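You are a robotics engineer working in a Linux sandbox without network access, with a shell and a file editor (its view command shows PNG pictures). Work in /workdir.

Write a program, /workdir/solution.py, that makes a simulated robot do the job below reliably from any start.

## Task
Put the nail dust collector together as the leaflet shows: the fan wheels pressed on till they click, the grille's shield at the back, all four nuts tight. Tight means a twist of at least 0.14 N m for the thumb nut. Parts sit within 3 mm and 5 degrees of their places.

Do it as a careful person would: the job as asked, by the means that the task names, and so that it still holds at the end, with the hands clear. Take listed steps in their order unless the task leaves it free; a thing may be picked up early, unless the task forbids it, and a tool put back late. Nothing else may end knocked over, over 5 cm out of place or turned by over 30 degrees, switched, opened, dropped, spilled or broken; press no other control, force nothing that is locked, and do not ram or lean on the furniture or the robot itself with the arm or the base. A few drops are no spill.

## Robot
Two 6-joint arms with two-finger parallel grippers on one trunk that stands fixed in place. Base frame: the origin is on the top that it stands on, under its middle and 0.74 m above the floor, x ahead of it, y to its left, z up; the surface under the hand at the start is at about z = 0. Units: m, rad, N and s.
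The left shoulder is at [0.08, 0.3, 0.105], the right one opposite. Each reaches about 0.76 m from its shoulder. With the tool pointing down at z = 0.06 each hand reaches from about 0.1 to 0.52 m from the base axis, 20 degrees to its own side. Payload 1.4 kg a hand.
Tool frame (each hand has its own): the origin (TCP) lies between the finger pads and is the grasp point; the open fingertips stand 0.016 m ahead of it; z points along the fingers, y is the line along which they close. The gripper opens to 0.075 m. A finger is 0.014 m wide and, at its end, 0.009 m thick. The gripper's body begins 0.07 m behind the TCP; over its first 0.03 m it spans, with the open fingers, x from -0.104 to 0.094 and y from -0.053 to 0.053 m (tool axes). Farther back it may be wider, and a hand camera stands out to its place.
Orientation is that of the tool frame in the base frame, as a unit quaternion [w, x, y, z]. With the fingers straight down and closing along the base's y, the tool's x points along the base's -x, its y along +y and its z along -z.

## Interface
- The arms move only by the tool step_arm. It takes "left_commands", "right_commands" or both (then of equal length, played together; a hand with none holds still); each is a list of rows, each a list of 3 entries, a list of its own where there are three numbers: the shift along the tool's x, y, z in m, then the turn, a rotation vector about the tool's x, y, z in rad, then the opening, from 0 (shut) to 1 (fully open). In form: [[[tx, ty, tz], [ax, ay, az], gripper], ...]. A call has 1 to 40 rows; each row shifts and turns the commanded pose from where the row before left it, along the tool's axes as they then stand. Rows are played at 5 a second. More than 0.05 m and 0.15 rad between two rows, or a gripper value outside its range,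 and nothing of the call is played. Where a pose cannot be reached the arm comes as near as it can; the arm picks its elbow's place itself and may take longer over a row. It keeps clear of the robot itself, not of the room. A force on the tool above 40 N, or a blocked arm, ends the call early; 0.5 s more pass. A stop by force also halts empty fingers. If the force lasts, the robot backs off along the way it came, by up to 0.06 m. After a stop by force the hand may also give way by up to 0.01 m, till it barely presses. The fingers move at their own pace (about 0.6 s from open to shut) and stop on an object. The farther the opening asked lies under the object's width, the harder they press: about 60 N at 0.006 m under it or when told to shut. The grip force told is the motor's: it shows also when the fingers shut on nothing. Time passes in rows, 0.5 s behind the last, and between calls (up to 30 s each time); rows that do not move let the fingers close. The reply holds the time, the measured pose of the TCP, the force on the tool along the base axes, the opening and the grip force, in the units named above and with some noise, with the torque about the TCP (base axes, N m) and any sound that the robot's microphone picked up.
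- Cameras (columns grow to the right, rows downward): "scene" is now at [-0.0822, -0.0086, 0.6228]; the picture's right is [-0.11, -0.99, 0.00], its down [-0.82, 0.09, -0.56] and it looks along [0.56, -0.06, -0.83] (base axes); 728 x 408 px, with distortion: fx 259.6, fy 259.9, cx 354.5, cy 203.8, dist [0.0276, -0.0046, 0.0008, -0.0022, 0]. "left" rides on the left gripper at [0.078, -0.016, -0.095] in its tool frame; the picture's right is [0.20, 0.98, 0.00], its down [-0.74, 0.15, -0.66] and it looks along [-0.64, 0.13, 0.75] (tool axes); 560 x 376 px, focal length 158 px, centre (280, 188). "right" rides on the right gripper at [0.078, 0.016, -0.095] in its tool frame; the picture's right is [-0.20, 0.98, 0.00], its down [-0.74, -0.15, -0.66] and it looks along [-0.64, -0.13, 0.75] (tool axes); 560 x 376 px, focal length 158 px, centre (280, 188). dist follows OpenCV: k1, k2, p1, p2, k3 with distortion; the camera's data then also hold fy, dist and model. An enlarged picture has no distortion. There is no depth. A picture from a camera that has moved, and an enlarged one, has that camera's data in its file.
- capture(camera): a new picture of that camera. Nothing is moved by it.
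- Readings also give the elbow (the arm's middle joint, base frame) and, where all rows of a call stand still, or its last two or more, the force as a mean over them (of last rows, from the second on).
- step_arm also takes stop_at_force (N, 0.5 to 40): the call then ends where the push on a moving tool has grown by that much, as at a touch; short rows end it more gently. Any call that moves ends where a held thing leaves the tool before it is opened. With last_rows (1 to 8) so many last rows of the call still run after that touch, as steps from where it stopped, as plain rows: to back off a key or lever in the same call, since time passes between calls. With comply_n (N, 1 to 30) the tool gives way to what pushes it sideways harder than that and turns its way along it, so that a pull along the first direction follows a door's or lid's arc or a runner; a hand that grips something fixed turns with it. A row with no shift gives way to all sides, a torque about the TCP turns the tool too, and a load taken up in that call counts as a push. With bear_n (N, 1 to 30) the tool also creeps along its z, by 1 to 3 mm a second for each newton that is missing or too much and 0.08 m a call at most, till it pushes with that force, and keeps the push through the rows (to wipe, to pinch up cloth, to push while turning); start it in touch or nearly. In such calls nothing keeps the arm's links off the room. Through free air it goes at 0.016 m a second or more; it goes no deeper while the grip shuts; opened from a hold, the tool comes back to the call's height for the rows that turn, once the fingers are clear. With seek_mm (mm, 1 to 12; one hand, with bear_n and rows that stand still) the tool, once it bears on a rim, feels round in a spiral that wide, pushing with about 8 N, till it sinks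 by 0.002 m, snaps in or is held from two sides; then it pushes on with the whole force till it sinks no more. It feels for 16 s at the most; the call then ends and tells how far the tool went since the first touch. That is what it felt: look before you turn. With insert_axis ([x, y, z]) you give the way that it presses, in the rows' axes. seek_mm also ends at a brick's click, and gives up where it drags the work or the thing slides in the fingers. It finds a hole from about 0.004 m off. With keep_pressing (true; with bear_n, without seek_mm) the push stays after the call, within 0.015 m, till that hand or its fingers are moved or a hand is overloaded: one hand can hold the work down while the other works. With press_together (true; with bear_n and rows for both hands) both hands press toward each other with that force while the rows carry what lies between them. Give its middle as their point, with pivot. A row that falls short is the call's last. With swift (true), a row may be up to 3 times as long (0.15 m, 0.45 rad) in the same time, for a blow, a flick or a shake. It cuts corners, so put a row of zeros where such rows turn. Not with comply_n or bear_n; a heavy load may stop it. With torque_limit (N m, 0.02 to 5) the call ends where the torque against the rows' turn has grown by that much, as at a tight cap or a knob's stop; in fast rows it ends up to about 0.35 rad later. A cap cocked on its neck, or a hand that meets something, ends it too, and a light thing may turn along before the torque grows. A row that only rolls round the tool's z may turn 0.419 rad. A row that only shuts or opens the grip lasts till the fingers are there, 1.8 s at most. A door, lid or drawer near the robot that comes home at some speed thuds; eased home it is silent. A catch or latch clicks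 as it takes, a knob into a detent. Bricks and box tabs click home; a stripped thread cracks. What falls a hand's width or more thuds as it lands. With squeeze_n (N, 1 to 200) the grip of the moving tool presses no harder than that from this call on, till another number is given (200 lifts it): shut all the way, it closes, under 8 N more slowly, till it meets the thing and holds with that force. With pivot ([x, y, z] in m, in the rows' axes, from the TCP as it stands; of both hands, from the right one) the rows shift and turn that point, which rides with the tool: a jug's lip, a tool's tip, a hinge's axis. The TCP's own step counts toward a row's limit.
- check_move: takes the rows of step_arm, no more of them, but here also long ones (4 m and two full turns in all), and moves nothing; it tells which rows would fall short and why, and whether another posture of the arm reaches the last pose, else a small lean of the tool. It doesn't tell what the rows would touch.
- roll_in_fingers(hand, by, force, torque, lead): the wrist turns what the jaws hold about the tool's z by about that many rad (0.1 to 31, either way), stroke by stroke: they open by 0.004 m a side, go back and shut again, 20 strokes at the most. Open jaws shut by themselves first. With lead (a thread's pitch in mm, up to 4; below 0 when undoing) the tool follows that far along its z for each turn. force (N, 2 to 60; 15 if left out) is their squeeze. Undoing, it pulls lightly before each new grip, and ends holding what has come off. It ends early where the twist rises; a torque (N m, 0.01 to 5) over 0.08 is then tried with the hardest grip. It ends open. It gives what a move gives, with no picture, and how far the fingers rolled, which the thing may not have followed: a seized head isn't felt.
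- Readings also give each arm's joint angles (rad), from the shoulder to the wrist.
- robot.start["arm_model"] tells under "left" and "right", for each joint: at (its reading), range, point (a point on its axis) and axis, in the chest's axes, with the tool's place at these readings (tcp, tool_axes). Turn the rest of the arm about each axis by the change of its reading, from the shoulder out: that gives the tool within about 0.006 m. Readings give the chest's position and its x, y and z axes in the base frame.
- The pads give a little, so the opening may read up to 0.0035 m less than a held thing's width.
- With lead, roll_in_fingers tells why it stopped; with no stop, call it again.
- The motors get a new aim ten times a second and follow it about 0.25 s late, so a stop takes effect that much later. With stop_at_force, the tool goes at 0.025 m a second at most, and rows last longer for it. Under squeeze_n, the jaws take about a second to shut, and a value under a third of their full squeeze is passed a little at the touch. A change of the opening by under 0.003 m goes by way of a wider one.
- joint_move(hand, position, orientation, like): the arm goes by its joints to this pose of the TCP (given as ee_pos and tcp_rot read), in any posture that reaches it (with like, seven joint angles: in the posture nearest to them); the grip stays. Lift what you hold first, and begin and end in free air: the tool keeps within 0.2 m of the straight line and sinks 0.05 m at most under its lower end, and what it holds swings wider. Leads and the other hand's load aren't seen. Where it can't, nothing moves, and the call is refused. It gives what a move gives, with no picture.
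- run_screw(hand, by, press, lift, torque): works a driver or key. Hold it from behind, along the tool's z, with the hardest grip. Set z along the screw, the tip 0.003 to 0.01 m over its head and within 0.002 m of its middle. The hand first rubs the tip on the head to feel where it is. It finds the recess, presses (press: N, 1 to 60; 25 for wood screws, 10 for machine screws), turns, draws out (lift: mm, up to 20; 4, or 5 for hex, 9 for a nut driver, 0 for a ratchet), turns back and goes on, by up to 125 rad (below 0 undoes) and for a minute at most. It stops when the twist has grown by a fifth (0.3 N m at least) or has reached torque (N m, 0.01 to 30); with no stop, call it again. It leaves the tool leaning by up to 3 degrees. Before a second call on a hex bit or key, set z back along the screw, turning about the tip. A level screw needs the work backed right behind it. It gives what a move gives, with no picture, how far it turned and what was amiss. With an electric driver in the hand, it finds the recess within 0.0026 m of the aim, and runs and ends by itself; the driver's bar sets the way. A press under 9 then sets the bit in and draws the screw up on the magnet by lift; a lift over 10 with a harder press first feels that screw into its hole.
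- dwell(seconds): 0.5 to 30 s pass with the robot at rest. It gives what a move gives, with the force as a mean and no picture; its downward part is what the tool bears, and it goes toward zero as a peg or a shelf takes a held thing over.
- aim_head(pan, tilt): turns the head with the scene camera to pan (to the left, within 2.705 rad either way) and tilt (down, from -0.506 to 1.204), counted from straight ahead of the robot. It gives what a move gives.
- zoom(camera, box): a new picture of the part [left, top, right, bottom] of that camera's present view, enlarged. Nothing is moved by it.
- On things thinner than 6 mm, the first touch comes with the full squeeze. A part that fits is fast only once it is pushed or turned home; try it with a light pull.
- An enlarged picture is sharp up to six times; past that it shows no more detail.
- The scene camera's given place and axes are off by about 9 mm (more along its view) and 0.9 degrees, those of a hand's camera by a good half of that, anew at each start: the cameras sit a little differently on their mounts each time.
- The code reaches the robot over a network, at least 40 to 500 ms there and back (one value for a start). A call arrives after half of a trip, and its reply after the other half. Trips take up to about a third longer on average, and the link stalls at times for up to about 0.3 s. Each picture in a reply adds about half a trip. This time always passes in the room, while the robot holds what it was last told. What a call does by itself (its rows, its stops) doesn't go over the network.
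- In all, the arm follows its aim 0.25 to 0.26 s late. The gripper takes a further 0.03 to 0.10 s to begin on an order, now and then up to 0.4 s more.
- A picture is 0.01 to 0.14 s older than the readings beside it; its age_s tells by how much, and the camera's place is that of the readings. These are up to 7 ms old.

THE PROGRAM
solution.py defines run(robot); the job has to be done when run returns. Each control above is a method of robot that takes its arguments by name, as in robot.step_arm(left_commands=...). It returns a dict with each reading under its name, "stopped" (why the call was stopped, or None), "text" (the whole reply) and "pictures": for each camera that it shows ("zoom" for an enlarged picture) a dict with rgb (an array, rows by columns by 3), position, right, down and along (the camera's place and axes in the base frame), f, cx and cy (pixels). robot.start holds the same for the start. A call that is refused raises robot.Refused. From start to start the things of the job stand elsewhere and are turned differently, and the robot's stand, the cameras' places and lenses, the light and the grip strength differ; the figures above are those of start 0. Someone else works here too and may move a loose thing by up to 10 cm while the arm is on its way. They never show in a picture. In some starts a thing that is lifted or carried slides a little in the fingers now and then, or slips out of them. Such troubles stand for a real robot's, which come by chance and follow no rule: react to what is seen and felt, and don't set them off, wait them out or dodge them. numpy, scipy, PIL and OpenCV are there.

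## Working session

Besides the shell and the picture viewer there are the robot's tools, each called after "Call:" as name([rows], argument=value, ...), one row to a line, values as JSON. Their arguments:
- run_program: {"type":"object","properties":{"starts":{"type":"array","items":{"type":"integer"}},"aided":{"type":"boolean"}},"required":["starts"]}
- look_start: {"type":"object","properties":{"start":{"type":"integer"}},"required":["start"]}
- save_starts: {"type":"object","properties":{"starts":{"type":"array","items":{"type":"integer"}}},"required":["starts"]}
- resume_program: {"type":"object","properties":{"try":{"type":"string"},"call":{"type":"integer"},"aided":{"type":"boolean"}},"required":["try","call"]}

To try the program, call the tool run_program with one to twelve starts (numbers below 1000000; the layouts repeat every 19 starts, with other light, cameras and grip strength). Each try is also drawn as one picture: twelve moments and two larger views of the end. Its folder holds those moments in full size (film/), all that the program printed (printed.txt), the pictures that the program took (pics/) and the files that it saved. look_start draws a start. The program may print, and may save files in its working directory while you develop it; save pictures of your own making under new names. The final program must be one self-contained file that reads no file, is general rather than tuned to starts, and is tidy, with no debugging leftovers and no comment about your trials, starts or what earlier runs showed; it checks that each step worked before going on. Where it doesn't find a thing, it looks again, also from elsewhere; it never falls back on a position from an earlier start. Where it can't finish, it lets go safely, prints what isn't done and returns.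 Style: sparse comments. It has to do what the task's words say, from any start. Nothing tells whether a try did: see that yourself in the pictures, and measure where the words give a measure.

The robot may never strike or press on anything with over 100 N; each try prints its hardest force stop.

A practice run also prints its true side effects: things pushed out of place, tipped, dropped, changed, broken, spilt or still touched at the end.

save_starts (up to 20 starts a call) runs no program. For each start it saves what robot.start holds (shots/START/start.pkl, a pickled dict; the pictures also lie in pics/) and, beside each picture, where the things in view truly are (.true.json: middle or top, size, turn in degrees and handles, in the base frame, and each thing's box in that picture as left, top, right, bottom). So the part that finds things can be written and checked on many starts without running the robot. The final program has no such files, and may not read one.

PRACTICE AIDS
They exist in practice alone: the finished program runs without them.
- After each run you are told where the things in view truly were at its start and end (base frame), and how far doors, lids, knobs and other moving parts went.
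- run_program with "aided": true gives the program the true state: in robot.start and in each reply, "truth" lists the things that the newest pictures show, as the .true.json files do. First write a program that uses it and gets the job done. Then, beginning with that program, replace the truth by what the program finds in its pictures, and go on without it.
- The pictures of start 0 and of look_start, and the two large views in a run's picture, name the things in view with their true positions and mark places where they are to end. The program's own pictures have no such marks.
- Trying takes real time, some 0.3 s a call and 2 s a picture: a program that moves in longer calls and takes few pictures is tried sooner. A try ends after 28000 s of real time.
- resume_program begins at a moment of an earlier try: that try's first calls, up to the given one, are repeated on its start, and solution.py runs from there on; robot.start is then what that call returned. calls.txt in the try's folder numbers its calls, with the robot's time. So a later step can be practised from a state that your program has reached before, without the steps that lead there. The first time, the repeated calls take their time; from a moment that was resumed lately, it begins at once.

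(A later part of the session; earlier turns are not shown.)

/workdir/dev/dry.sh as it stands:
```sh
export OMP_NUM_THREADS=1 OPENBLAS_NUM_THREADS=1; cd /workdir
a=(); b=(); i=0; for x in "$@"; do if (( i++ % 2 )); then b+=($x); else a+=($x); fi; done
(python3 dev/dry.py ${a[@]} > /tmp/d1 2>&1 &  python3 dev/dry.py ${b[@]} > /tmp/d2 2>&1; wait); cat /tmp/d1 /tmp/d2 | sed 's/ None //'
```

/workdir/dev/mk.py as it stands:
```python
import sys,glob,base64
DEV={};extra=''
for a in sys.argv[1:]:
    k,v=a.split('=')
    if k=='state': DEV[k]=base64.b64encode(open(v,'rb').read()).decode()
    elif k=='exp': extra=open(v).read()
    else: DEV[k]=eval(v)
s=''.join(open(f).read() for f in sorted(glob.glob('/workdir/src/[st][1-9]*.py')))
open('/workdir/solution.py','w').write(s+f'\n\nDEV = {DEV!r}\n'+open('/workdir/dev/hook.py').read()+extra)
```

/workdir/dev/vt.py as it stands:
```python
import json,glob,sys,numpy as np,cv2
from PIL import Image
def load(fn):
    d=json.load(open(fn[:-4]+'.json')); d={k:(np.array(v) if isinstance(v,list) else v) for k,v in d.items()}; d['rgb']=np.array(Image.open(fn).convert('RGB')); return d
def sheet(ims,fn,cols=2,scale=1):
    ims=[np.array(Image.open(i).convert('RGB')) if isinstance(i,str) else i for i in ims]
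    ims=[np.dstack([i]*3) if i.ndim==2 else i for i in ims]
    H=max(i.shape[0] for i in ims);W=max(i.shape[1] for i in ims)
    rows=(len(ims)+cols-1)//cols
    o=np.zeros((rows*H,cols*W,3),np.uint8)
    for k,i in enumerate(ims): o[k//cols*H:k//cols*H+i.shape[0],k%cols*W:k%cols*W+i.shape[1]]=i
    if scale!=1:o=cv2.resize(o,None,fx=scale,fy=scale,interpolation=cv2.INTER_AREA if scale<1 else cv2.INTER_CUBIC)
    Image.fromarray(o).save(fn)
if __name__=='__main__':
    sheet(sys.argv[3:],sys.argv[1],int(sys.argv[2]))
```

```bash
cd /workdir; python3 dev/mk.py; cp -r src /tmp/src_041; mkdir -p bak; cp -r src bak/src_041; time bash dev/dry.sh $(seq 0 18) 2>&1 | cut -c1-330
```

```text
0 stow-whe stow-nut stow-nut stow-nut drag-gua(8 q1=-0.42 t20) drag-fil(4 q1=-0.33 t5) drag-fil(18 q1=-0.26 t35) drag-res(20 q1=-0.16 t40) 33s
2 stow-mot stow-nut drag-fil(16 q1=-0.27 t35) drag-res(22 q1=-0.27 t45) 18s
4 stow-whe stow-nut stow-nut drag-fil(20 q1=-0.30 t35) drag-res(22 q1=-0.21 t45) 27s
6 stow-nut stow-nut stow-mot stow-fil drag-gua(14 q1=-0.44 t55) drag-fil(22 q1=-0.13 t30) drag-res(30 q1=-0.34 t65) 21s
8 stow-whe stow-nut stow-nut stow-gri drag-gua(10 q1=-0.43 t25) drag-fil(12 q1=-0.36 t20) drag-fil(26 q1=-0.30 t45) drag-res(24 q1=-0.11 t50) 22s
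10 stow-mot stow-nut stow-nut stow-nut drag-gua(4 q1=-0.39 t50) drag-gua(2 q1=-0.35 t55) drag-fil(14 q1=-0.23 t20) stow-fil drag-gua(14 q1=-0.40 t40) stow-gri drag-gua(16 q1=-0.24 t30) drag-fil(22 q1=-0.31 t50) grille@3.3 turns:16 drag-res(26 q1=-0.11 t55) 60s
12 stow-mot drag-gua(6 q1=-0.41 t55) stow-gua drag-fil(18 q1=-0.29 t40) drag-res(20 q1=-0.24 t40) 20s
14 stow-mot stow-nut stow-nut stow-nut stow-mot seat-motor:3.3 drag-gua(6 q1=-0.41 t10) drag-fil(4 q1=-0.30 t5) drag-fil(20 q1=-0.22 t35) drag-res(18 q1=-0.18 t40) 20s
16 stow-mot stow-nut stow-nut stow-gri drag-gua(30 q1=-0.47 t45) drag-fil(14 q1=-0.26 t30) drag-fil(30 q1=-0.42 t65) turns:15 drag-res(24 q1=-0.23 t55) 28s
18 stow-mot stow-mot stow-nut stow-nut drag-gua(8 q1=-0.39 t20) drag-fil(14 q1=-0.10 t15) drag-fil(22 q1=-0.29 t50) turns:16 drag-res(24 q1=-0.23 t50) 38s
1 stow-mot stow-nut stow-nut motor@4.2 stow-mot drag-gua(4 q1=-0.41 t5) drag-fil(22 q1=-0.26 t30) nut@3.8 drag-res(18 q1=-0.16 t35) 25s
3 stow-whe stow-mot stow-nut drag-fil(14 q1=-0.26 t15) stow-fil stow-gri drag-gua(26 q1=-0.52 t45) drag-fil(26 q1=-0.32 t45) turns:15 drag-res(24 q1=-0.27 t55) 38s
5 stow-whe stow-mot stow-nut stow-nut stow-gri drag-gua(16 q1=-0.45 t40) drag-fil(16 q1=-0.15 t20) drag-fil(26 q1=-0.30 t45) turns:16 drag-res(24 q1=-0.10 t50) 27s
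7 stow-whe stow-mot drag-fil(18 q1=-0.26 t30) drag-res(20 q1=-0.17 t40) 18s
9 stow-mot stow-nut stow-nut seat-motor:3.3 stow-fil drag-gua(12 q1=-0.41 t20) drag-res(20 q1=-0.21 t40) 19s
11 stow-mot stow-nut stow-nut seat-motor:3.2 stow-gri drag-gua(20 q1=-0.39 t45) drag-fil(12 q1=-0.35 t20) drag-fil(28 q1=-0.41 t55) drag-res(28 q1=-0.27 t60) 25s
13 stow-nut stow-nut stow-gri drag-gua(12 q1=-0.43 t35) drag-fil(20 q1=-0.22 t35) drag-fil(28 q1=-0.34 t60) drag-res(28 q1=-0.26 t65) 24s
15 stow-whe stow-nut stow-gri drag-gua(20 q1=-0.47 t50) drag-fil(20 q1=-0.35 t40) drag-fil(28 q1=-0.37 t55) turns:16 drag-res(30 q1=-0.27 t65) 19s
17 stow-nut stow-nut motor@2.8 stow-gri drag-gua(18 q1=-0.46 t40) drag-fil(16 q1=-0.23 t20) drag-fil(26 q1=-0.40 t55) drag-res(24 q1=-0.29 t50) 46s
real	4m48.159s
user	8m44.025s
sys	0m4.546s
```

Call:
run_program(starts=[58,59,62,64,65,66,67,68,69,70,71,72], aided=true)

```text
start 58: the program ran to its end; ended at 2019 s after 1300 calls; force stops 0; side effects: none; picture: runs/042_start58/film.png
truly, at the start (base frame, m): dust collector case middle [0.48, -0.216, 0.041], turned 142.0 degrees; pleated filter middle [0.565, -0.407, 0.011], turned 146.0 degrees; fan motor middle [0.332, -0.06, 0.014], turned 15.0 degrees; pleated filter middle [0.656, -0.507, 0.011], turned -151.0 degrees; fan guard middle [0.518, -0.565, 0.011], turned 131.0 degrees; top grille middle [0.345, -0.354, 0.014], turned 137.0 degrees; wrist rest middle [0.683, -0.349, 0.018], turned -55.0 degrees; fan wheel middle [0.171, -0.205, 0.008], turned 132.0 degrees; fan wheel middle [0.099, -0.039, 0.008], turned 136.0 degrees; thumb nut middle [0.39, -0.093, 0.008], turned 75.0 degrees; thumb nut middle [0.282, -0.213, 0.008], turned 42.0 degrees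; thumb nut middle [0.304, 0.033, 0.008], turned 163.0 degrees; thumb nut middle [0.18, -0.008, 0.008], turned 98.0 degrees; bamboo tray middle [0.252, 0.426, 0.015], turned 45.0 degrees; dust collector leaflet middle [0.249, -0.604, 0.133], turned 134.0 degrees
truly, at the end (base frame, m): dust collector case middle [0.317, -0.085, 0.041], turned 141.0 degrees; pleated filter middle [0.332, -0.136, 0.056], turned -39.0 degrees; pleated filter middle [0.264, -0.079, 0.056], turned -39.0 degrees; fan guard middle [0.298, -0.107, 0.053], turned -39.0 degrees; top grille middle [0.298, -0.107, 0.081], turned 141.0 degrees; wrist rest middle [0.353, -0.04, 0.063], turned -39.0 degrees; thumb nut middle [0.199, -0.073, 0.078], turned -31.0 degrees; thumb nut middle [0.397, -0.142, 0.078], turned 53.0 degrees; thumb nut middle [0.245, -0.017, 0.078], turned -89.0 degrees; thumb nut middle [0.351, -0.197, 0.078], turned -28.0 degrees; bamboo tray middle [0.252, 0.426, 0.015], turned 45.0 degrees
Trying again: the fingers missed the wheel
Trying again: the arm was stopped: stopped in row 4 (right hand): the held thing left the tool; the commanded pose is now the measured one
Done.

start 59: the program ran to its end; ended at 1764 s after 1035 calls; force stops 0; side effects: none; picture: runs/042_start59/film.png
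truly, at the start (base frame, m): dust collector case middle [0.486, -0.269, 0.041], turned 143.0 degrees; fan motor middle [0.291, 0.009, 0.014], turned -33.0 degrees; pleated filter middle [0.548, -0.476, 0.011], turned 134.0 degrees; fan motor middle [0.264, -0.107, 0.014], turned -133.0 degrees; pleated filter middle [0.657, -0.524, 0.011], turned 145.0 degrees; fan guard middle [0.486, -0.584, 0.011], turned -54.0 degrees; top grille middle [0.317, -0.406, 0.014], turned 141.0 degrees; wrist rest middle [0.713, -0.428, 0.018], turned 135.0 degrees; fan wheel middle [0.19, -0.23, 0.008], turned -34.0 degrees; fan wheel middle [0.063, -0.103, 0.008], turned -21.0 degrees; thumb nut middle [0.348, -0.121, 0.008], turned -135.0 degrees; thumb nut middle [0.403, -0.017, 0.008], turned 113.0 degrees; thumb nut middle [0.231, -0.154, 0.008], turned -58.0 degrees; thumb nut middle [0.171, -0.094, 0.008], turned 83.0 degrees; bamboo tray middle [0.288, 0.391, 0.015], turned 45.0 degrees; dust collector leaflet middle [0.242, -0.609, 0.133], turned 132.0 degrees
truly, at the end (base frame, m): dust collector case middle [0.392, -0.182, 0.041], turned 111.0 degrees; pleated filter middle [0.379, -0.232, 0.056], turned -69.0 degrees; pleated filter middle [0.348, -0.152, 0.056], turned -69.0 degrees; fan guard middle [0.364, -0.192, 0.053], turned 111.0 degrees; top grille middle [0.365, -0.193, 0.081], turned 111.0 degrees; wrist rest middle [0.445, -0.162, 0.063], turned -69.0 degrees; thumb nut middle [0.363, -0.088, 0.078], turned -174.0 degrees; thumb nut middle [0.296, -0.114, 0.078], turned 49.0 degrees; thumb nut middle [0.366, -0.297, 0.078], turned 158.0 degrees; thumb nut middle [0.433, -0.271, 0.078], turned -11.0 degrees; bamboo tray middle [0.288, 0.391, 0.015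], turned 45.0 degrees
Done.

start 62: the program ran to its end; ended at 1913 s after 1293 calls; force stops 0; side effects: none; picture: runs/042_start62/film.png
truly, at the start (base frame, m): dust collector case middle [0.542, -0.262, 0.041], turned 134.0 degrees; fan motor middle [0.195, 0.016, 0.014], turned -92.0 degrees; pleated filter middle [0.621, -0.45, 0.011], turned 84.0 degrees; fan motor middle [0.186, -0.192, 0.014], turned -61.0 degrees; pleated filter middle [0.697, -0.561, 0.011], turned 101.0 degrees; fan guard middle [0.575, -0.661, 0.011], turned -40.0 degrees; top grille middle [0.38, -0.424, 0.014], turned 144.0 degrees; wrist rest middle [0.736, -0.425, 0.018], turned -47.0 degrees; fan wheel middle [0.303, -0.247, 0.008], turned -61.0 degrees; fan wheel middle [0.276, -0.069, 0.008], turned 49.0 degrees; thumb nut middle [0.412, -0.166, 0.008], turned 49.0 degrees; thumb nut middle [0.325, -0.129, 0.008], turned -129.0 degrees; thumb nut middle [0.369, -0.057, 0.008], turned -12.0 degrees; thumb nut middle [0.426, -0.091, 0.008], turned -173.0 degrees; bamboo tray middle [0.323, 0.356, 0.015], turned 45.0 degrees; dust collector leaflet middle [0.298, -0.664, 0.133], turned 132.0 degrees
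truly, at the end (base frame, m): dust collector case middle [0.252, -0.024, 0.041], turned 145.0 degrees; pleated filter middle [0.27, -0.074, 0.056], turned 145.0 degrees; pleated filter middle [0.2, -0.022, 0.056], turned 144.0 degrees; fan guard middle [0.235, -0.048, 0.053], turned 145.0 degrees; top grille middle [0.235, -0.047, 0.081], turned 145.0 degrees; wrist rest middle [0.736, -0.425, 0.018], turned -47.0 degrees; thumb nut middle [0.263, -0.108, 0.078], turned 34.0 degrees; thumb nut middle [0.336, -0.075, 0.078], turned -149.0 degrees; thumb nut middle [0.294, -0.134, 0.078], turned -35.0 degrees; thumb nut middle [0.176, 0.038, 0.078], turned -159.0 degrees; bamboo tray middle [0.323, 0.356, 0.015], turned 45.0 degrees
Trying again: the fingers miss the nut
Trying again: the nut is out of reach
Trying again: the fingers missed the nut
Trying again: the nut is not where it was
Trying again: no nut is in sight
Trying again: no nut is in sight
Trying again: no nut is in sight
Trying again: no nut is in sight
Trying again: no nut is in sight
Trying again: no nut is in sight
Not done: nut 4, rest 1

start 64: the program ran to its end; ended at 1581 s after 953 calls; force stops 0; side effects: none; picture: runs/042_start64/film.png
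truly, at the start (base frame, m): dust collector case middle [0.457, -0.222, 0.041], turned 135.0 degrees; fan motor middle [0.353, -0.077, 0.014], turned 26.0 degrees; pleated filter middle [0.55, -0.402, 0.011], turned 95.0 degrees; fan motor middle [0.081, -0.128, 0.014], turned -100.0 degrees; pleated filter middle [0.642, -0.491, 0.011], turned -137.0 degrees; fan guard middle [0.496, -0.557, 0.011], turned 130.0 degrees; top grille middle [0.337, -0.39, 0.014], turned 138.0 degrees; wrist rest middle [0.708, -0.358, 0.018], turned 145.0 degrees; fan wheel middle [0.202, -0.255, 0.008], turned -92.0 degrees; fan wheel middle [0.232, -0.044, 0.008], turned 146.0 degrees; thumb nut middle [0.41, -0.038, 0.008], turned -77.0 degrees; thumb nut middle [0.369, -0.002, 0.008], turned -5.0 degrees; thumb nut middle [0.195, 0.03, 0.008], turned 167.0 degrees; thumb nut middle [0.298, 0.06, 0.008], turned -170.0 degrees; bamboo tray middle [0.252, 0.426, 0.015], turned 45.0 degrees; dust collector leaflet middle [0.255, -0.587, 0.133], turned 138.0 degrees
truly, at the end (base frame, m): dust collector case middle [0.322, -0.119, 0.041], turned 137.0 degrees; pleated filter middle [0.333, -0.169, 0.056], turned 137.0 degrees; pleated filter middle [0.27, -0.111, 0.056], turned -43.0 degrees; fan guard middle [0.302, -0.14, 0.053], turned -43.0 degrees; top grille middle [0.302, -0.14, 0.081], turned 137.0 degrees; wrist rest middle [0.361, -0.077, 0.063], turned 137.0 degrees; thumb nut middle [0.206, -0.099, 0.078], turned -98.0 degrees; thumb nut middle [0.348, -0.234, 0.078], turned -59.0 degrees; thumb nut middle [0.398, -0.181, 0.078], turned 98.0 degrees; thumb nut middle [0.255, -0.047, 0.078], turned 157.0 degrees; bamboo tray middle [0.252, 0.426, 0.015], turned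 45.0 degrees
Trying again: the fingers missed the wheel
Done.

start 65: the program ran to its end; ended at 1767 s after 1056 calls; force stops 0; side effects: none; picture: runs/042_start65/film.png
truly, at the start (base frame, m): dust collector case middle [0.52, -0.307, 0.041], turned 137.0 degrees; fan motor middle [0.39, -0.166, 0.014], turned -129.0 degrees; fan motor middle [0.462, -0.1, 0.014], turned 123.0 degrees; pleated filter middle [0.699, -0.568, 0.011], turned -93.0 degrees; fan guard middle [0.557, -0.622, 0.011], turned -44.0 degrees; top grille middle [0.362, -0.441, 0.014], turned 138.0 degrees; wrist rest middle [0.729, -0.427, 0.018], turned 134.0 degrees; fan wheel middle [0.211, -0.282, 0.008], turned 163.0 degrees; fan wheel middle [0.213, -0.086, 0.008], turned 33.0 degrees; thumb nut middle [0.301, -0.154, 0.008], turned -52.0 degrees; thumb nut middle [0.376, -0.219, 0.008], turned 123.0 degrees; thumb nut middle [0.344, -0.093, 0.008], turned 76.0 degrees; thumb nut middle [0.302, 0.061, 0.008], turned -175.0 degrees; bamboo tray middle [0.323, 0.356, 0.015], turned 45.0 degrees; dust collector leaflet middle [0.24, -0.62, 0.133], turned 131.0 degrees
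truly, at the end (base frame, m): dust collector case middle [0.259, -0.06, 0.041], turned 139.0 degrees; pleated filter middle [0.273, -0.112, 0.056], turned -41.0 degrees; fan motor middle [0.207, -0.055, 0.021], turned -116.0 degrees; pleated filter middle [0.206, -0.054, 0.056], turned -41.0 degrees; fan guard middle [0.239, -0.083, 0.053], turned 139.0 degrees; top grille middle [0.24, -0.082, 0.081], turned 139.0 degrees; wrist rest middle [0.296, -0.017, 0.063], turned 139.0 degrees; thumb nut middle [0.337, -0.119, 0.078], turned -179.0 degrees; thumb nut middle [0.29, -0.174, 0.078], turned 105.0 degrees; thumb nut middle [0.189, 0.009, 0.078], turned 146.0 degrees; thumb nut middle [0.142, -0.046, 0.078], turned -165.0 degrees; bamboo tray middle [0.323, 0.356, 0.015], turned 45.0 degrees
Done.

start 66: the program ran to its end; ended at 1961 s after 1036 calls; force stops 0; side effects: none; picture: runs/042_start66/film.png
truly, at the start (base frame, m): dust collector case middle [0.46, -0.202, 0.041], turned 135.0 degrees; fan motor middle [0.323, -0.098, 0.014], turned 157.0 degrees; pleated filter middle [0.563, -0.407, 0.011], turned 132.0 degrees; fan motor middle [0.212, 0.036, 0.014], turned -167.0 degrees; pleated filter middle [0.431, -0.486, 0.011], turned -36.0 degrees; fan guard middle [0.555, -0.597, 0.011], turned 112.0 degrees; top grille middle [0.305, -0.361, 0.014], turned 142.0 degrees; wrist rest middle [0.701, -0.38, 0.018], turned -25.0 degrees; fan wheel middle [0.196, -0.152, 0.008], turned 1.0 degrees; fan wheel middle [0.074, -0.113, 0.008], turned -117.0 degrees; thumb nut middle [0.42, -0.042, 0.008], turned 62.0 degrees; thumb nut middle [0.341, -0.022, 0.008], turned 27.0 degrees; thumb nut middle [0.238, -0.017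, 0.008], turned -145.0 degrees; thumb nut middle [0.286, 0.021, 0.008], turned 145.0 degrees; bamboo tray middle [0.252, 0.426, 0.015], turned 45.0 degrees; dust collector leaflet middle [0.212, -0.586, 0.133], turned 136.0 degrees
truly, at the end (base frame, m): dust collector case middle [0.367, -0.129, 0.041], turned 120.0 degrees; pleated filter middle [0.318, -0.105, 0.056], turned 120.0 degrees; pleated filter middle [0.363, -0.181, 0.056], turned -60.0 degrees; fan guard middle [0.34, -0.144, 0.053], turned 120.0 degrees; top grille middle [0.341, -0.144, 0.081], turned 120.0 degrees; wrist rest middle [0.416, -0.101, 0.063], turned 120.0 degrees; thumb nut middle [0.323, -0.04, 0.078], turned -58.0 degrees; thumb nut middle [0.261, -0.076, 0.078], turned -16.0 degrees; thumb nut middle [0.421, -0.21, 0.078], turned 49.0 degrees; thumb nut middle [0.358, -0.246, 0.078], turned 68.0 degrees; bamboo tray middle [0.252, 0.426, 0.015], turned 45.0 degrees
Done.

start 67: the program ran to its end; ended at 3134 s after 2283 calls; force stops 0; side effects: none; picture: runs/042_start67/film.png
truly, at the start (base frame, m): dust collector case middle [0.52, -0.291, 0.041], turned 139.0 degrees; fan motor middle [0.377, -0.029, 0.014], turned 145.0 degrees; pleated filter middle [0.606, -0.485, 0.011], turned 137.0 degrees; fan motor middle [0.413, -0.081, 0.014], turned 110.0 degrees; pleated filter middle [0.707, -0.567, 0.011], turned 154.0 degrees; fan guard middle [0.566, -0.709, 0.011], turned 65.0 degrees; top grille middle [0.406, -0.434, 0.014], turned 134.0 degrees; wrist rest middle [0.752, -0.429, 0.018], turned -57.0 degrees; fan wheel middle [0.275, -0.243, 0.008], turned -137.0 degrees; fan wheel middle [0.165, -0.15, 0.008], turned 71.0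 degrees; thumb nut middle [0.364, -0.159, 0.008], turned 47.0 degrees; thumb nut middle [0.273, -0.133, 0.008], turned -16.0 degrees; thumb nut middle [0.231, -0.059, 0.008], turned -81.0 degrees; thumb nut middle [0.309, -0.003, 0.008], turned 110.0 degrees; bamboo tray middle [0.323, 0.356, 0.015], turned 45.0 degrees; dust collector leaflet middle [0.279, -0.563, 0.133], turned 135.0 degrees
truly, at the end (base frame, m): dust collector case middle [0.255, -0.025, 0.041], turned 144.0 degrees; fan motor middle [0.272, -0.075, 0.021], turned 94.0 degrees; pleated filter middle [0.272, -0.076, 0.056], turned 144.0 degrees; pleated filter middle [0.201, -0.024, 0.056], turned -36.0 degrees; fan guard middle [0.237, -0.049, 0.053], turned 144.0 degrees; top grille middle [0.238, -0.049, 0.081], turned 144.0 degrees; wrist rest middle [0.288, 0.021, 0.063], turned 144.0 degrees; thumb nut middle [0.137, -0.021, 0.078], turned 89.0 degrees; thumb nut middle [0.296, -0.136, 0.078], turned 38.0 degrees; thumb nut middle [0.338, -0.078, 0.078], turned -153.0 degrees; thumb nut middle [0.179, 0.037, 0.078], turned -127.0 degrees; bamboo tray middle [0.323, 0.356, 0.015], turned 45.0 degrees
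Trying again: the grille could not be picked up
Trying again: the grille could not be picked up
Trying again: the grille could not be picked up
Trying again: the arm was stopped: stopped in row 12 (right hand): the arm was blocked; the commanded pose is now the measured one
Trying again: the fingers do not get round the grille
Done.

start 68: the program ran to its end; ended at 1998 s after 1049 calls; force stops 0; side effects: none; picture: runs/042_start68/film.png
truly, at the start (base frame, m): dust collector case middle [0.548, -0.313, 0.041], turned -130.0 degrees; fan motor middle [0.24, -0.114, 0.014], turned -11.0 degrees; fan motor middle [0.408, -0.161, 0.014], turned 57.0 degrees; pleated filter middle [0.735, -0.559, 0.011], turned 126.0 degrees; fan guard middle [0.58, -0.663, 0.011], turned -115.0 degrees; top grille middle [0.388, -0.443, 0.014], turned 139.0 degrees; wrist rest middle [0.767, -0.435, 0.018], turned -60.0 degrees; fan wheel middle [0.296, -0.275, 0.008], turned -73.0 degrees; fan wheel middle [0.151, -0.194, 0.008], turned -176.0 degrees; thumb nut middle [0.438, -0.11, 0.008], turned -127.0 degrees; thumb nut middle [0.33, -0.134, 0.008], turned -79.0 degrees; thumb nut middle [0.374, -0.063, 0.008], turned 146.0 degrees; thumb nut middle [0.335, -0.017, 0.008], turned 72.0 degrees; bamboo tray middle [0.323, 0.356, 0.015], turned 45.0 degrees; dust collector leaflet middle [0.223, -0.578, 0.133], turned 126.0 degrees
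truly, at the end (base frame, m): dust collector case middle [0.226, -0.057, 0.041], turned 168.0 degrees; pleated filter middle [0.263, -0.095, 0.056], turned -12.0 degrees; pleated filter middle [0.178, -0.078, 0.056], turned 168.0 degrees; fan guard middle [0.221, -0.085, 0.053], turned -12.0 degrees; top grille middle [0.222, -0.085, 0.081], turned 168.0 degrees; wrist rest middle [0.238, -0.001, 0.063], turned -12.0 degrees; thumb nut middle [0.117, -0.101, 0.078], turned -116.0 degrees; thumb nut middle [0.324, -0.071, 0.078], turned 28.0 degrees; thumb nut middle [0.132, -0.031, 0.078], turned -148.0 degrees; thumb nut middle [0.309, -0.141, 0.078], turned 53.0 degrees; bamboo tray middle [0.323, 0.356, 0.015], turned 45.0 degrees
Done.

start 69: the program ran to its end; ended at 1986 s after 1076 calls; force stops 0; side effects: none; picture: runs/042_start69/film.png
truly, at the start (base frame, m): dust collector case middle [0.491, -0.278, 0.041], turned 130.0 degrees; fan motor middle [0.332, -0.036, 0.014], turned -11.0 degrees; pleated filter middle [0.498, -0.528, 0.011], turned -71.0 degrees; fan motor middle [0.563, -0.149, 0.014], turned -74.0 degrees; pleated filter middle [0.672, -0.54, 0.011], turned 147.0 degrees; fan guard middle [0.585, -0.693, 0.011], turned -139.0 degrees; top grille middle [0.366, -0.4, 0.014], turned 137.0 degrees; wrist rest middle [0.702, -0.4, 0.018], turned 136.0 degrees; fan wheel middle [0.214, -0.234, 0.008], turned 28.0 degrees; fan wheel middle [0.09, -0.144, 0.008], turned -34.0 degrees; thumb nut middle [0.295, -0.21, 0.008], turned 33.0 degrees; thumb nut middle [0.34, -0.168, 0.008], turned 171.0 degrees; thumb nut middle [0.395, -0.111, 0.008], turned 31.0 degrees; thumb nut middle [0.232, -0.146, 0.008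], turned -137.0 degrees; bamboo tray middle [0.323, 0.356, 0.015], turned 45.0 degrees; dust collector leaflet middle [0.237, -0.573, 0.133], turned 139.0 degrees
truly, at the end (base frame, m): dust collector case middle [0.267, -0.014, 0.041], turned 145.0 degrees; pleated filter middle [0.284, -0.063, 0.056], turned -35.0 degrees; pleated filter middle [0.214, -0.014, 0.056], turned -35.0 degrees; fan guard middle [0.25, -0.038, 0.053], turned -35.0 degrees; top grille middle [0.251, -0.037, 0.081], turned 145.0 degrees; wrist rest middle [0.299, 0.032, 0.063], turned -35.0 degrees; thumb nut middle [0.351, -0.065, 0.078], turned 86.0 degrees; thumb nut middle [0.191, 0.048, 0.078], turned -5.0 degrees; thumb nut middle [0.149, -0.011, 0.078], turned 77.0 degrees; thumb nut middle [0.31, -0.124, 0.078], turned -1.0 degrees; bamboo tray middle [0.323, 0.356, 0.015], turned 45.0 degrees
Trying again: the arm does not get there
Trying again: the arm was stopped: stopped in row 11 (right hand): the held thing left the tool; the commanded pose is now the measured one
Done.

start 70: the program ran to its end; ended at 2023 s after 973 calls; force stops 0; side effects: none; picture: runs/042_start70/film.png
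truly, at the start (base frame, m): dust collector case middle [0.518, -0.317, 0.041], turned 136.0 degrees; fan motor middle [0.293, -0.269, 0.014], turned -33.0 degrees; pleated filter middle [0.642, -0.514, 0.011], turned 33.0 degrees; fan motor middle [0.524, -0.134, 0.014], turned 141.0 degrees; pleated filter middle [0.739, -0.58, 0.011], turned -61.0 degrees; fan guard middle [0.556, -0.623, 0.011], turned 155.0 degrees; top grille middle [0.373, -0.44, 0.014], turned 135.0 degrees; wrist rest middle [0.775, -0.434, 0.018], turned 125.0 degrees; fan wheel middle [0.201, -0.287, 0.008], turned 147.0 degrees; fan wheel middle [0.137, -0.182, 0.008], turned 128.0 degrees; thumb nut middle [0.385, -0.19, 0.008], turned 179.0 degrees; thumb nut middle [0.475, -0.16, 0.008], turned -76.0 degrees; thumb nut middle [0.204, -0.102, 0.008], turned 131.0 degrees; thumb nut middle [0.39, -0.054, 0.008], turned 131.0 degrees; bamboo tray middle [0.323, 0.356, 0.015], turned 45.0 degrees; dust collector leaflet middle [0.202, -0.54, 0.133], turned 134.0 degrees
truly, at the end (base frame, m): dust collector case middle [0.301, -0.062, 0.041], turned 133.0 degrees; pleated filter middle [0.308, -0.114, 0.056], turned 133.0 degrees; fan motor middle [0.25, -0.05, 0.021], turned -99.0 degrees; pleated filter middle [0.248, -0.05, 0.056], turned -48.0 degrees; fan guard middle [0.279, -0.082, 0.053], turned 133.0 degrees; top grille middle [0.279, -0.081, 0.081], turned 133.0 degrees; wrist rest middle [0.343, -0.023, 0.063], turned -47.0 degrees; thumb nut middle [0.319, -0.178, 0.078], turned 143.0 degrees; thumb nut middle [0.186, -0.034, 0.078], turned -51.0 degrees; thumb nut middle [0.372, -0.129, 0.078], turned 97.0 degrees; thumb nut middle [0.239, 0.015, 0.078], turned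 -176.0 degrees; bamboo tray middle [0.323, 0.356, 0.015], turned 45.0 degrees
Done.

start 71: the program ran to its end; ended at 1842 s after 1013 calls; force stops 0; side effects: none; picture: runs/042_start71/film.png
truly, at the start (base frame, m): dust collector case middle [0.469, -0.226, 0.041], turned 133.0 degrees; fan motor middle [0.206, -0.113, 0.014], turned 93.0 degrees; pleated filter middle [0.554, -0.407, 0.011], turned 163.0 degrees; fan motor middle [0.274, -0.181, 0.014], turned -69.0 degrees; pleated filter middle [0.659, -0.499, 0.011], turned -52.0 degrees; fan guard middle [0.532, -0.581, 0.011], turned 120.0 degrees; top grille middle [0.337, -0.4, 0.014], turned 129.0 degrees; wrist rest middle [0.691, -0.36, 0.018], turned 120.0 degrees; fan wheel middle [0.154, -0.18, 0.008], turned 146.0 degrees; fan wheel middle [0.255, 0.022, 0.008], turned 43.0 degrees; thumb nut middle [0.33, -0.114, 0.008], turned 41.0 degrees; thumb nut middle [0.381, -0.099, 0.008], turned -66.0 degrees; thumb nut middle [0.324, -0.05, 0.008], turned -58.0 degrees; thumb nut middle [0.232, 0.133, 0.008], turned -48.0 degrees; bamboo tray middle [0.252, 0.426, 0.015], turned 45.0 degrees; dust collector leaflet middle [0.231, -0.583, 0.133], turned 139.0 degrees
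truly, at the end (base frame, m): dust collector case middle [0.365, -0.127, 0.041], turned 119.0 degrees; pleated filter middle [0.359, -0.179, 0.056], turned -61.0 degrees; pleated filter middle [0.317, -0.102, 0.056], turned -61.0 degrees; fan guard middle [0.338, -0.141, 0.053], turned -61.0 degrees; top grille middle [0.338, -0.14, 0.081], turned 119.0 degrees; wrist rest middle [0.415, -0.099, 0.063], turned -61.0 degrees; thumb nut middle [0.356, -0.244, 0.078], turned -23.0 degrees; thumb nut middle [0.322, -0.038, 0.078], turned 67.0 degrees; thumb nut middle [0.418, -0.209, 0.078], turned -96.0 degrees; thumb nut middle [0.26, -0.073, 0.078], turned -12.0 degrees; bamboo tray middle [0.252, 0.426, 0.015], turned 45.0 degrees
Done.

start 72: the program ran to its end; ended at 1752 s after 1038 calls; force stops 0; side effects: none; picture: runs/042_start72/film.png
truly, at the start (base frame, m): dust collector case middle [0.539, -0.298, 0.041], turned 138.0 degrees; fan motor middle [0.334, -0.225, 0.014], turned -37.0 degrees; pleated filter middle [0.687, -0.483, 0.011], turned -48.0 degrees; fan motor middle [0.217, -0.22, 0.014], turned -24.0 degrees; fan guard middle [0.605, -0.701, 0.011], turned 146.0 degrees; top grille middle [0.417, -0.479, 0.014], turned 124.0 degrees; wrist rest middle [0.787, -0.444, 0.018], turned 135.0 degrees; fan wheel middle [0.295, -0.329, 0.008], turned 177.0 degrees; fan wheel middle [0.238, -0.082, 0.008], turned -149.0 degrees; thumb nut middle [0.43, -0.192, 0.008], turned -53.0 degrees; thumb nut middle [0.373, -0.151, 0.008], turned -24.0 degrees; thumb nut middle [0.402, -0.065, 0.008], turned 76.0 degrees; thumb nut middle [0.311, -0.158, 0.008], turned 174.0 degrees; bamboo tray middle [0.323, 0.356, 0.015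], turned 45.0 degrees; dust collector leaflet middle [0.296, -0.646, 0.133], turned 135.0 degrees
truly, at the end (base frame, m): dust collector case middle [0.252, -0.027, 0.041], turned 145.0 degrees; pleated filter middle [0.269, -0.077, 0.056], turned -35.0 degrees; pleated filter middle [0.199, -0.026, 0.056], turned -35.0 degrees; fan guard middle [0.234, -0.052, 0.053], turned -36.0 degrees; top grille middle [0.235, -0.051, 0.081], turned 145.0 degrees; wrist rest middle [0.285, 0.019, 0.063], turned -35.0 degrees; thumb nut middle [0.175, 0.035, 0.078], turned -20.0 degrees; thumb nut middle [0.294, -0.137, 0.078], turned -44.0 degrees; thumb nut middle [0.134, -0.024, 0.078], turned 154.0 degrees; thumb nut middle [0.335, -0.079, 0.078], turned 174.0 degrees; bamboo tray middle [0.323, 0.356, 0.015], turned 45.0 degrees
Done.
```

```bash
cd /workdir; rm -rf keep/*; cp -al runs/042_* keep/; grep -n "TROUBLE\|CHECKPOINT" runs/042_start62/log.txt | tail -16; awk '/CHECKPOINT 11/{f=1} f' runs/042_start62/log.txt | cut -c1-170 | head -75
```

```text
213:419 560s CHECKPOINT 6 
239:468 630s CHECKPOINT 7 
259:506 678s CHECKPOINT 8 
290:613 912s CHECKPOINT 9 
313:664 976s TROUBLE the fingers miss the nut 
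320:681 998s TROUBLE the nut is out of reach 
328:705 1029s TROUBLE the fingers missed the nut 
372:844 1325s CHECKPOINT 10 
376:849 1332s TROUBLE the nut is not where it was 
410:970 1587s CHECKPOINT 11 
422:1012 1633s TROUBLE no nut is in sight 
437:1067 1687s TROUBLE no nut is in sight 
452:1122 1740s TROUBLE no nut is in sight 
467:1177 1793s TROUBLE no nut is in sight 
482:1232 1846s TROUBLE no nut is in sight 
497:1287 1901s TROUBLE no nut is in sight 
970 1587s CHECKPOINT 11 
980 1595s measure closed 0.73 [-0.4  0.3 -0.6  0.3  0.1 -0.7] #131
980 1595s survey rest [(np.float64(0.52), 731.0, -430.0)] 
980 1595s survey nut [] 
984 1604s search nut [ 0.2 -0.3] [] #132
988 1609s search nut [ 0.4 -0. ] [] #133
992 1614s search nut [ 0.1 -0.1] [] #134
996 1618s search nut [0.2 0. ] [] #135
1000 1622s search nut [ 0.3 -0.2] [] #136
1004 1626s search nut [ 0.3 -0.4] [] #137
1008 1630s search nut [ 0.6 -0.3] [] #138
1012 1633s search nut [ 0.6 -0.5] [] #139
1012 1633s TROUBLE no nut is in sight 
1025 1645s measure closed 0.73 [ 0.  -0.  -0.6  0.3  0.1  0. ] #140
1025 1645s survey rest [(np.float64(0.51), 731.0, -430.0)] 
1025 1645s survey nut [] 
1035 1649s measure closed 0.73 [ 0.   0.  -0.7  0.3  0.1 -0. ] #141
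1035 1649s survey rest [(np.float64(0.51), 731.0, -430.0)] 
1035 1649s survey nut [] 
1039 1658s search nut [ 0.2 -0.3] [] #142
1043 1663s search nut [ 0.4 -0. ] [] #143
1047 1668s search nut [ 0.1 -0.1] [] #144
1051 1672s search nut [0.2 0. ] [] #145
1055 1676s search nut [ 0.3 -0.2] [] #146
1059 1680s search nut [ 0.3 -0.4] [] #147
1063 1684s search nut [ 0.6 -0.3] [] #148
1067 1687s search nut [ 0.6 -0.5] [] #149
1067 1687s TROUBLE no nut is in sight 
1080 1698s measure closed 0.74 [ 0.   0.  -0.6  0.3  0.1  0. ] #150
1080 1698s survey rest [(np.float64(0.51), 731.0, -430.0)] 
1080 1698s survey nut [] 
1090 1702s measure closed 0.74 [-0.  -0.  -0.7  0.3  0.1 -0. ] #151
1090 1702s survey rest [(np.float64(0.5), 731.0, -430.0)] 
1090 1702s survey nut [] 
1094 1712s search nut [ 0.2 -0.3] [] #152
1098 1717s search nut [ 0.4 -0. ] [] #153
1102 1721s search nut [ 0.1 -0.1] [] #154
1106 1725s search nut [0.2 0. ] [] #155
1110 1729s search nut [ 0.3 -0.2] [] #156
1114 1733s search nut [ 0.3 -0.4] [] #157
1118 1737s search nut [ 0.6 -0.3] [] #158
1122 1740s search nut [ 0.6 -0.5] [] #159
1122 1740s TROUBLE no nut is in sight 
1135 1751s measure closed 0.74 [-0.   0.  -0.6  0.3  0.1  0. ] #160
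1135 1751s survey rest [(np.float64(0.5), 731.0, -430.0)] 
1135 1751s survey nut [] 
1145 1756s measure closed 0.74 [ 0.   0.  -0.6  0.3  0.1  0. ] #161
1145 1756s survey rest [(np.float64(0.5), 731.0, -430.0)] 
1145 1756s survey nut [] 
1149 1765s search nut [ 0.2 -0.3] [] #162
1153 1770s search nut [ 0.4 -0. ] [] #163
1157 1775s search nut [ 0.1 -0.1] [] #164
1161 1778s search nut [0.2 0. ] [] #165
1165 1782s search nut [ 0.3 -0.2] [] #166
1169 1786s search nut [ 0.3 -0.4] [] #167
1173 1790s search nut [ 0.6 -0.3] [] #168
1177 1793s search nut [ 0.6 -0.5] [] #169
1177 1793s TROUBLE no nut is in sight 
1190 1804s measure closed 0.73 [-0.  -0.  -0.6  0.3  0.1 -0. ] #170
1190 1804s survey rest [(np.float64(0.51), 731.0, -430.0)] 
1190 1804s survey nut [] 
1200 1808s measure closed 0.74 [-0.  -0.  -0.6  0.3  0.1  0. ] #171
1200 1808s survey rest [(np.float64(0.51), 731.0, -430.0)] 
1200 1808s survey nut [] 
1204 1818s search nut [ 0.2 -0.3] [] #172
1208 1823s search nut [ 0.4 -0. ] [] #173
1212 1827s search nut [ 0.1 -0.1] [] #174
1216 1831s search nut [0.2 0. ] [] #175
1220 1835s search nut [ 0.3 -0.2] [] #176
1224 1839s search nut [ 0.3 -0.4] [] #177
1228 1843s search nut [ 0.6 -0.3] [] #178
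1232 1846s search nut [ 0.6 -0.5] [] #179
1232 1846s TROUBLE no nut is in sight 
1245 1857s measure closed 0.74 [ 0.   0.  -0.6  0.3  0.1 -0. ] #180
1245 1857s survey rest [(np.float64(0.52), 731.0, -430.0)] 
```

```bash
cd /workdir; sed -n 290,346p runs/042_start62/log.txt | cut -c1-170; python3 - <<'EOF'
import pickle
log,_=pickle.load(open('runs/042_start62/log.pkl','rb'))
last=None
for n,name,k,r in log:
    if 613<n<720 and 'truth' in r:
        x=[t['centre'] for t in r['truth'] if 'nut' in t['name'] and t['centre'][2]>.02]
        if x!=last: print(n,name,x)
        last=x
EOF
```

```text
613 912s CHECKPOINT 9 
613 912s fetch nut [ 411.2 -175.9] [np.float64(2.0), np.float64(2.0), np.float64(2.1)] 
617 918s measure nut 0.4 [-1.2  0.9  8.  -0.1 -5.  -0.8] #99
618 918s refind nut [(np.float64(0.35), 414.0, -175.0)] #100
622 924s at grasp nut 0.8 [ 0.3 -0.5  0.8 -0.2  0.1 -0. ] [ 0.4 -0.9 -0.4  0.3  0.8  0.4] 
623 925s grip 22.9 56.1 [ 1.1 -0.   2.3 -0.   0.5  0. ] 
625 927s held 1 0.4 [ 0.2  0.3  1.4 -0.2  1.2  0.3] #101
625 927s turn 2.0 
630 932s measure closed 0.76 [-1.7 -0.6  2.7  0.  -0.5  0. ] #102
631 932s held 0.4 0.33 [-1.  -0.4  0.5  2.2  0.7  0.6] #103
631 932s held 1 0.35 [-1.6 -0.3  1.4 -0.4  4.9  0.4] #104
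631 932s held 5 0.6 [  4.9   2.6 -11.9 -10.   11.   -1.2] #105
631 932s stud 0.17 [-1.7 -0.6] #106
633 937s settled 0.36 
634 938s dipped [-0.2 -0.4  6.1  0.   1.3  0.1] [-3.1, -2.3, 1.0]  
635 940s lowered [ 0.1 -0.5  5.7  0.3  0.5  0.5] [2.4, 3.2, 5.1]  
643 950s measure closed 0.68 [ 1.4 -0.3  1.7  0.1 -0.4  0.1] #107
646 956s stroke 0.0 False 0.1 [ 0.7  0.9 -0.6 -0.2  0.   0.1] 
650 959s measure closed 0.68 [ 0.2 -0.5  1.1 -0.1 -0.3 -0. ] #108
653 965s stroke 0.0 False 4.4 [-0.4  1.7  1.  -0.8 -0.2 -0.1] 
657 968s measure closed 0.67 [-0.1  0.2  0.4 -0.2 -0.2  0. ] #109
660 974s stroke 0.0 False 0.1 [ 2.  -0.3 -3.1  0.3  0.6  0.2] 
663 976s measure closed 0.67 [ 0.8  0.8  1.5  0.2 -0.3  0.2] #110
664 976s TROUBLE the fingers miss the nut 
677 987s measure closed 0.75 [-2.8  0.9 -0.4  0.3  0.1 -0.7] #111
677 987s survey rest [(np.float64(0.5), 731.0, -430.0)] 
677 987s survey nut [(np.float64(0.55), 442.0, -359.0), (np.float64(0.45), 423.0, -95.0)] 
677 987s fetch nut [ 293.6 -133.6] [np.float64(4.0), np.float64(4.1), np.float64(4.1)] 
681 998s measure nut 0.48 [-15.4  20.4   6.9   2.6  -2.6   1.9] #112
681 998s bring nut inf [(inf, None)] None 
681 998s TROUBLE the nut is out of reach 
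694 1008s measure closed 0.73 [-0.  -0.  -0.5  0.3  0.1  0. ] #113
694 1008s survey rest [(np.float64(0.5), 731.0, -430.0)] 
694 1008s survey nut [(np.float64(0.54), 442.0, -359.0), (np.float64(0.42), 423.0, -95.0)] 
694 1008s fetch nut [ 442.4 -359.1] [np.float64(2.0), np.float64(2.1), np.float64(2.1)] 
698 1020s measure nut 0.66 [ 3.2  2.4  2.8  0.4 -1.2  0.8] #114
701 1024s at grasp nut 1.0 [ 0.4  0.1  1.4 -0.3 -0.1 -0.2] [ 0.3 -0.5 -0.4  0.3  0.5  0.4] 
702 1025s grip 0.0 38.5 [ 1.3 -0.   2.4 -0.   0.2 -0. ] 
705 1029s TROUBLE the fingers missed the nut 
718 1040s measure closed 0.72 [ 0.   0.  -0.5  0.3  0.1 -0. ] #115
718 1040s survey rest [(np.float64(0.5), 731.0, -430.0)] 
718 1040s survey nut [(np.float64(0.53), 382.0, -419.0), (np.float64(0.41), 423.0, -95.0)] 
718 1040s fetch nut [ 381.7 -419.4] [np.float64(2.2), np.float64(2.1), np.float64(2.1)] 
722 1050s measure nut 0.68 [ 5.5  3.8  1.7  1.  -1.5  0.7] #116
725 1054s at grasp nut 0.4 [-0.3 -1.1  2.2 -0.1  0.   0.1] [ 0.2 -0.7 -0.   0.1  0.4  0.4] 
726 1056s grip 20.7 56.1 [-0.4 -0.   2.3 -0.  -0.   0. ] 
728 1057s held 1 0.73 [-0.7  0.   0.6  0.1  0.3 -0. ] #117
728 1057s turn 2.0 
733 1065s measure closed 0.7 [ 0.7 -0.5  2.6  0.2 -0.5  0.4] #118
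734 1065s held 0.4 0.6 [-0.1 -0.1  0.3 -0.2 -0.  -0.1] #119
734 1065s stud 0.27 [-0.1  0.5] #120
740 1075s settled 0.72 
741 1077s dipped [-2.1 -0.2 11.3  0.3 -0.1  0.1] [-0.6, -1.9, 5.8]  
742 1082s stirred [-2.2  0.1 11.5  0.6 -0.2  0.2] [1.1, 0.2, 6.4] 
747 1090s settled 0.67 
748 1092s dipped [-2.5  0.8 11.3  0.3  0.3  0.1] [-3.3, -2.4, 5.9]  
749 1096s stirred [-3.2  2.7 11.3  1.   0.3  0.1] [-2.0, -1.3, 5.6] 
614 check_move [[0.336, -0.074, 0.078]]
624 step_arm [[0.411, -0.175, 0.029], [0.336, -0.074, 0.078]]
627 step_arm [[0.292, -0.127, 0.11], [0.336, -0.074, 0.078]]
628 step_arm [[0.292, -0.128, 0.11], [0.336, -0.074, 0.078]]
629 step_arm [[0.289, -0.132, 0.111], [0.336, -0.074, 0.078]]
632 step_arm [[0.288, -0.133, 0.112], [0.336, -0.074, 0.078]]
633 step_arm [[0.288, -0.131, 0.098], [0.336, -0.074, 0.078]]
634 step_arm [[0.288, -0.132, 0.088], [0.336, -0.074, 0.078]]
635 step_arm [[0.288, -0.132, 0.087], [0.336, -0.074, 0.078]]
637 step_arm [[0.283, -0.13, 0.08], [0.336, -0.074, 0.078]]
646 step_arm [[0.273, -0.116, 0.078], [0.336, -0.074, 0.078]]
```

```bash
cd /workdir; cat dev/o.py; python3 dev/o.py 042_start62 99 100 101 103 105 106 107 110 112
```

```text
import sys,glob
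sys.path.insert(0,'/workdir/dev')
from vt import sheet
r=sorted(glob.glob(f'/workdir/runs/{sys.argv[1]}*'))[-1];n=[int(x) for x in sys.argv[2:]]
sheet([f'{r}/o{i:03d}.jpg' for i in n],'/workdir/view/a.png',min(3,len(n)) if len(n)!=4 else 2)
```

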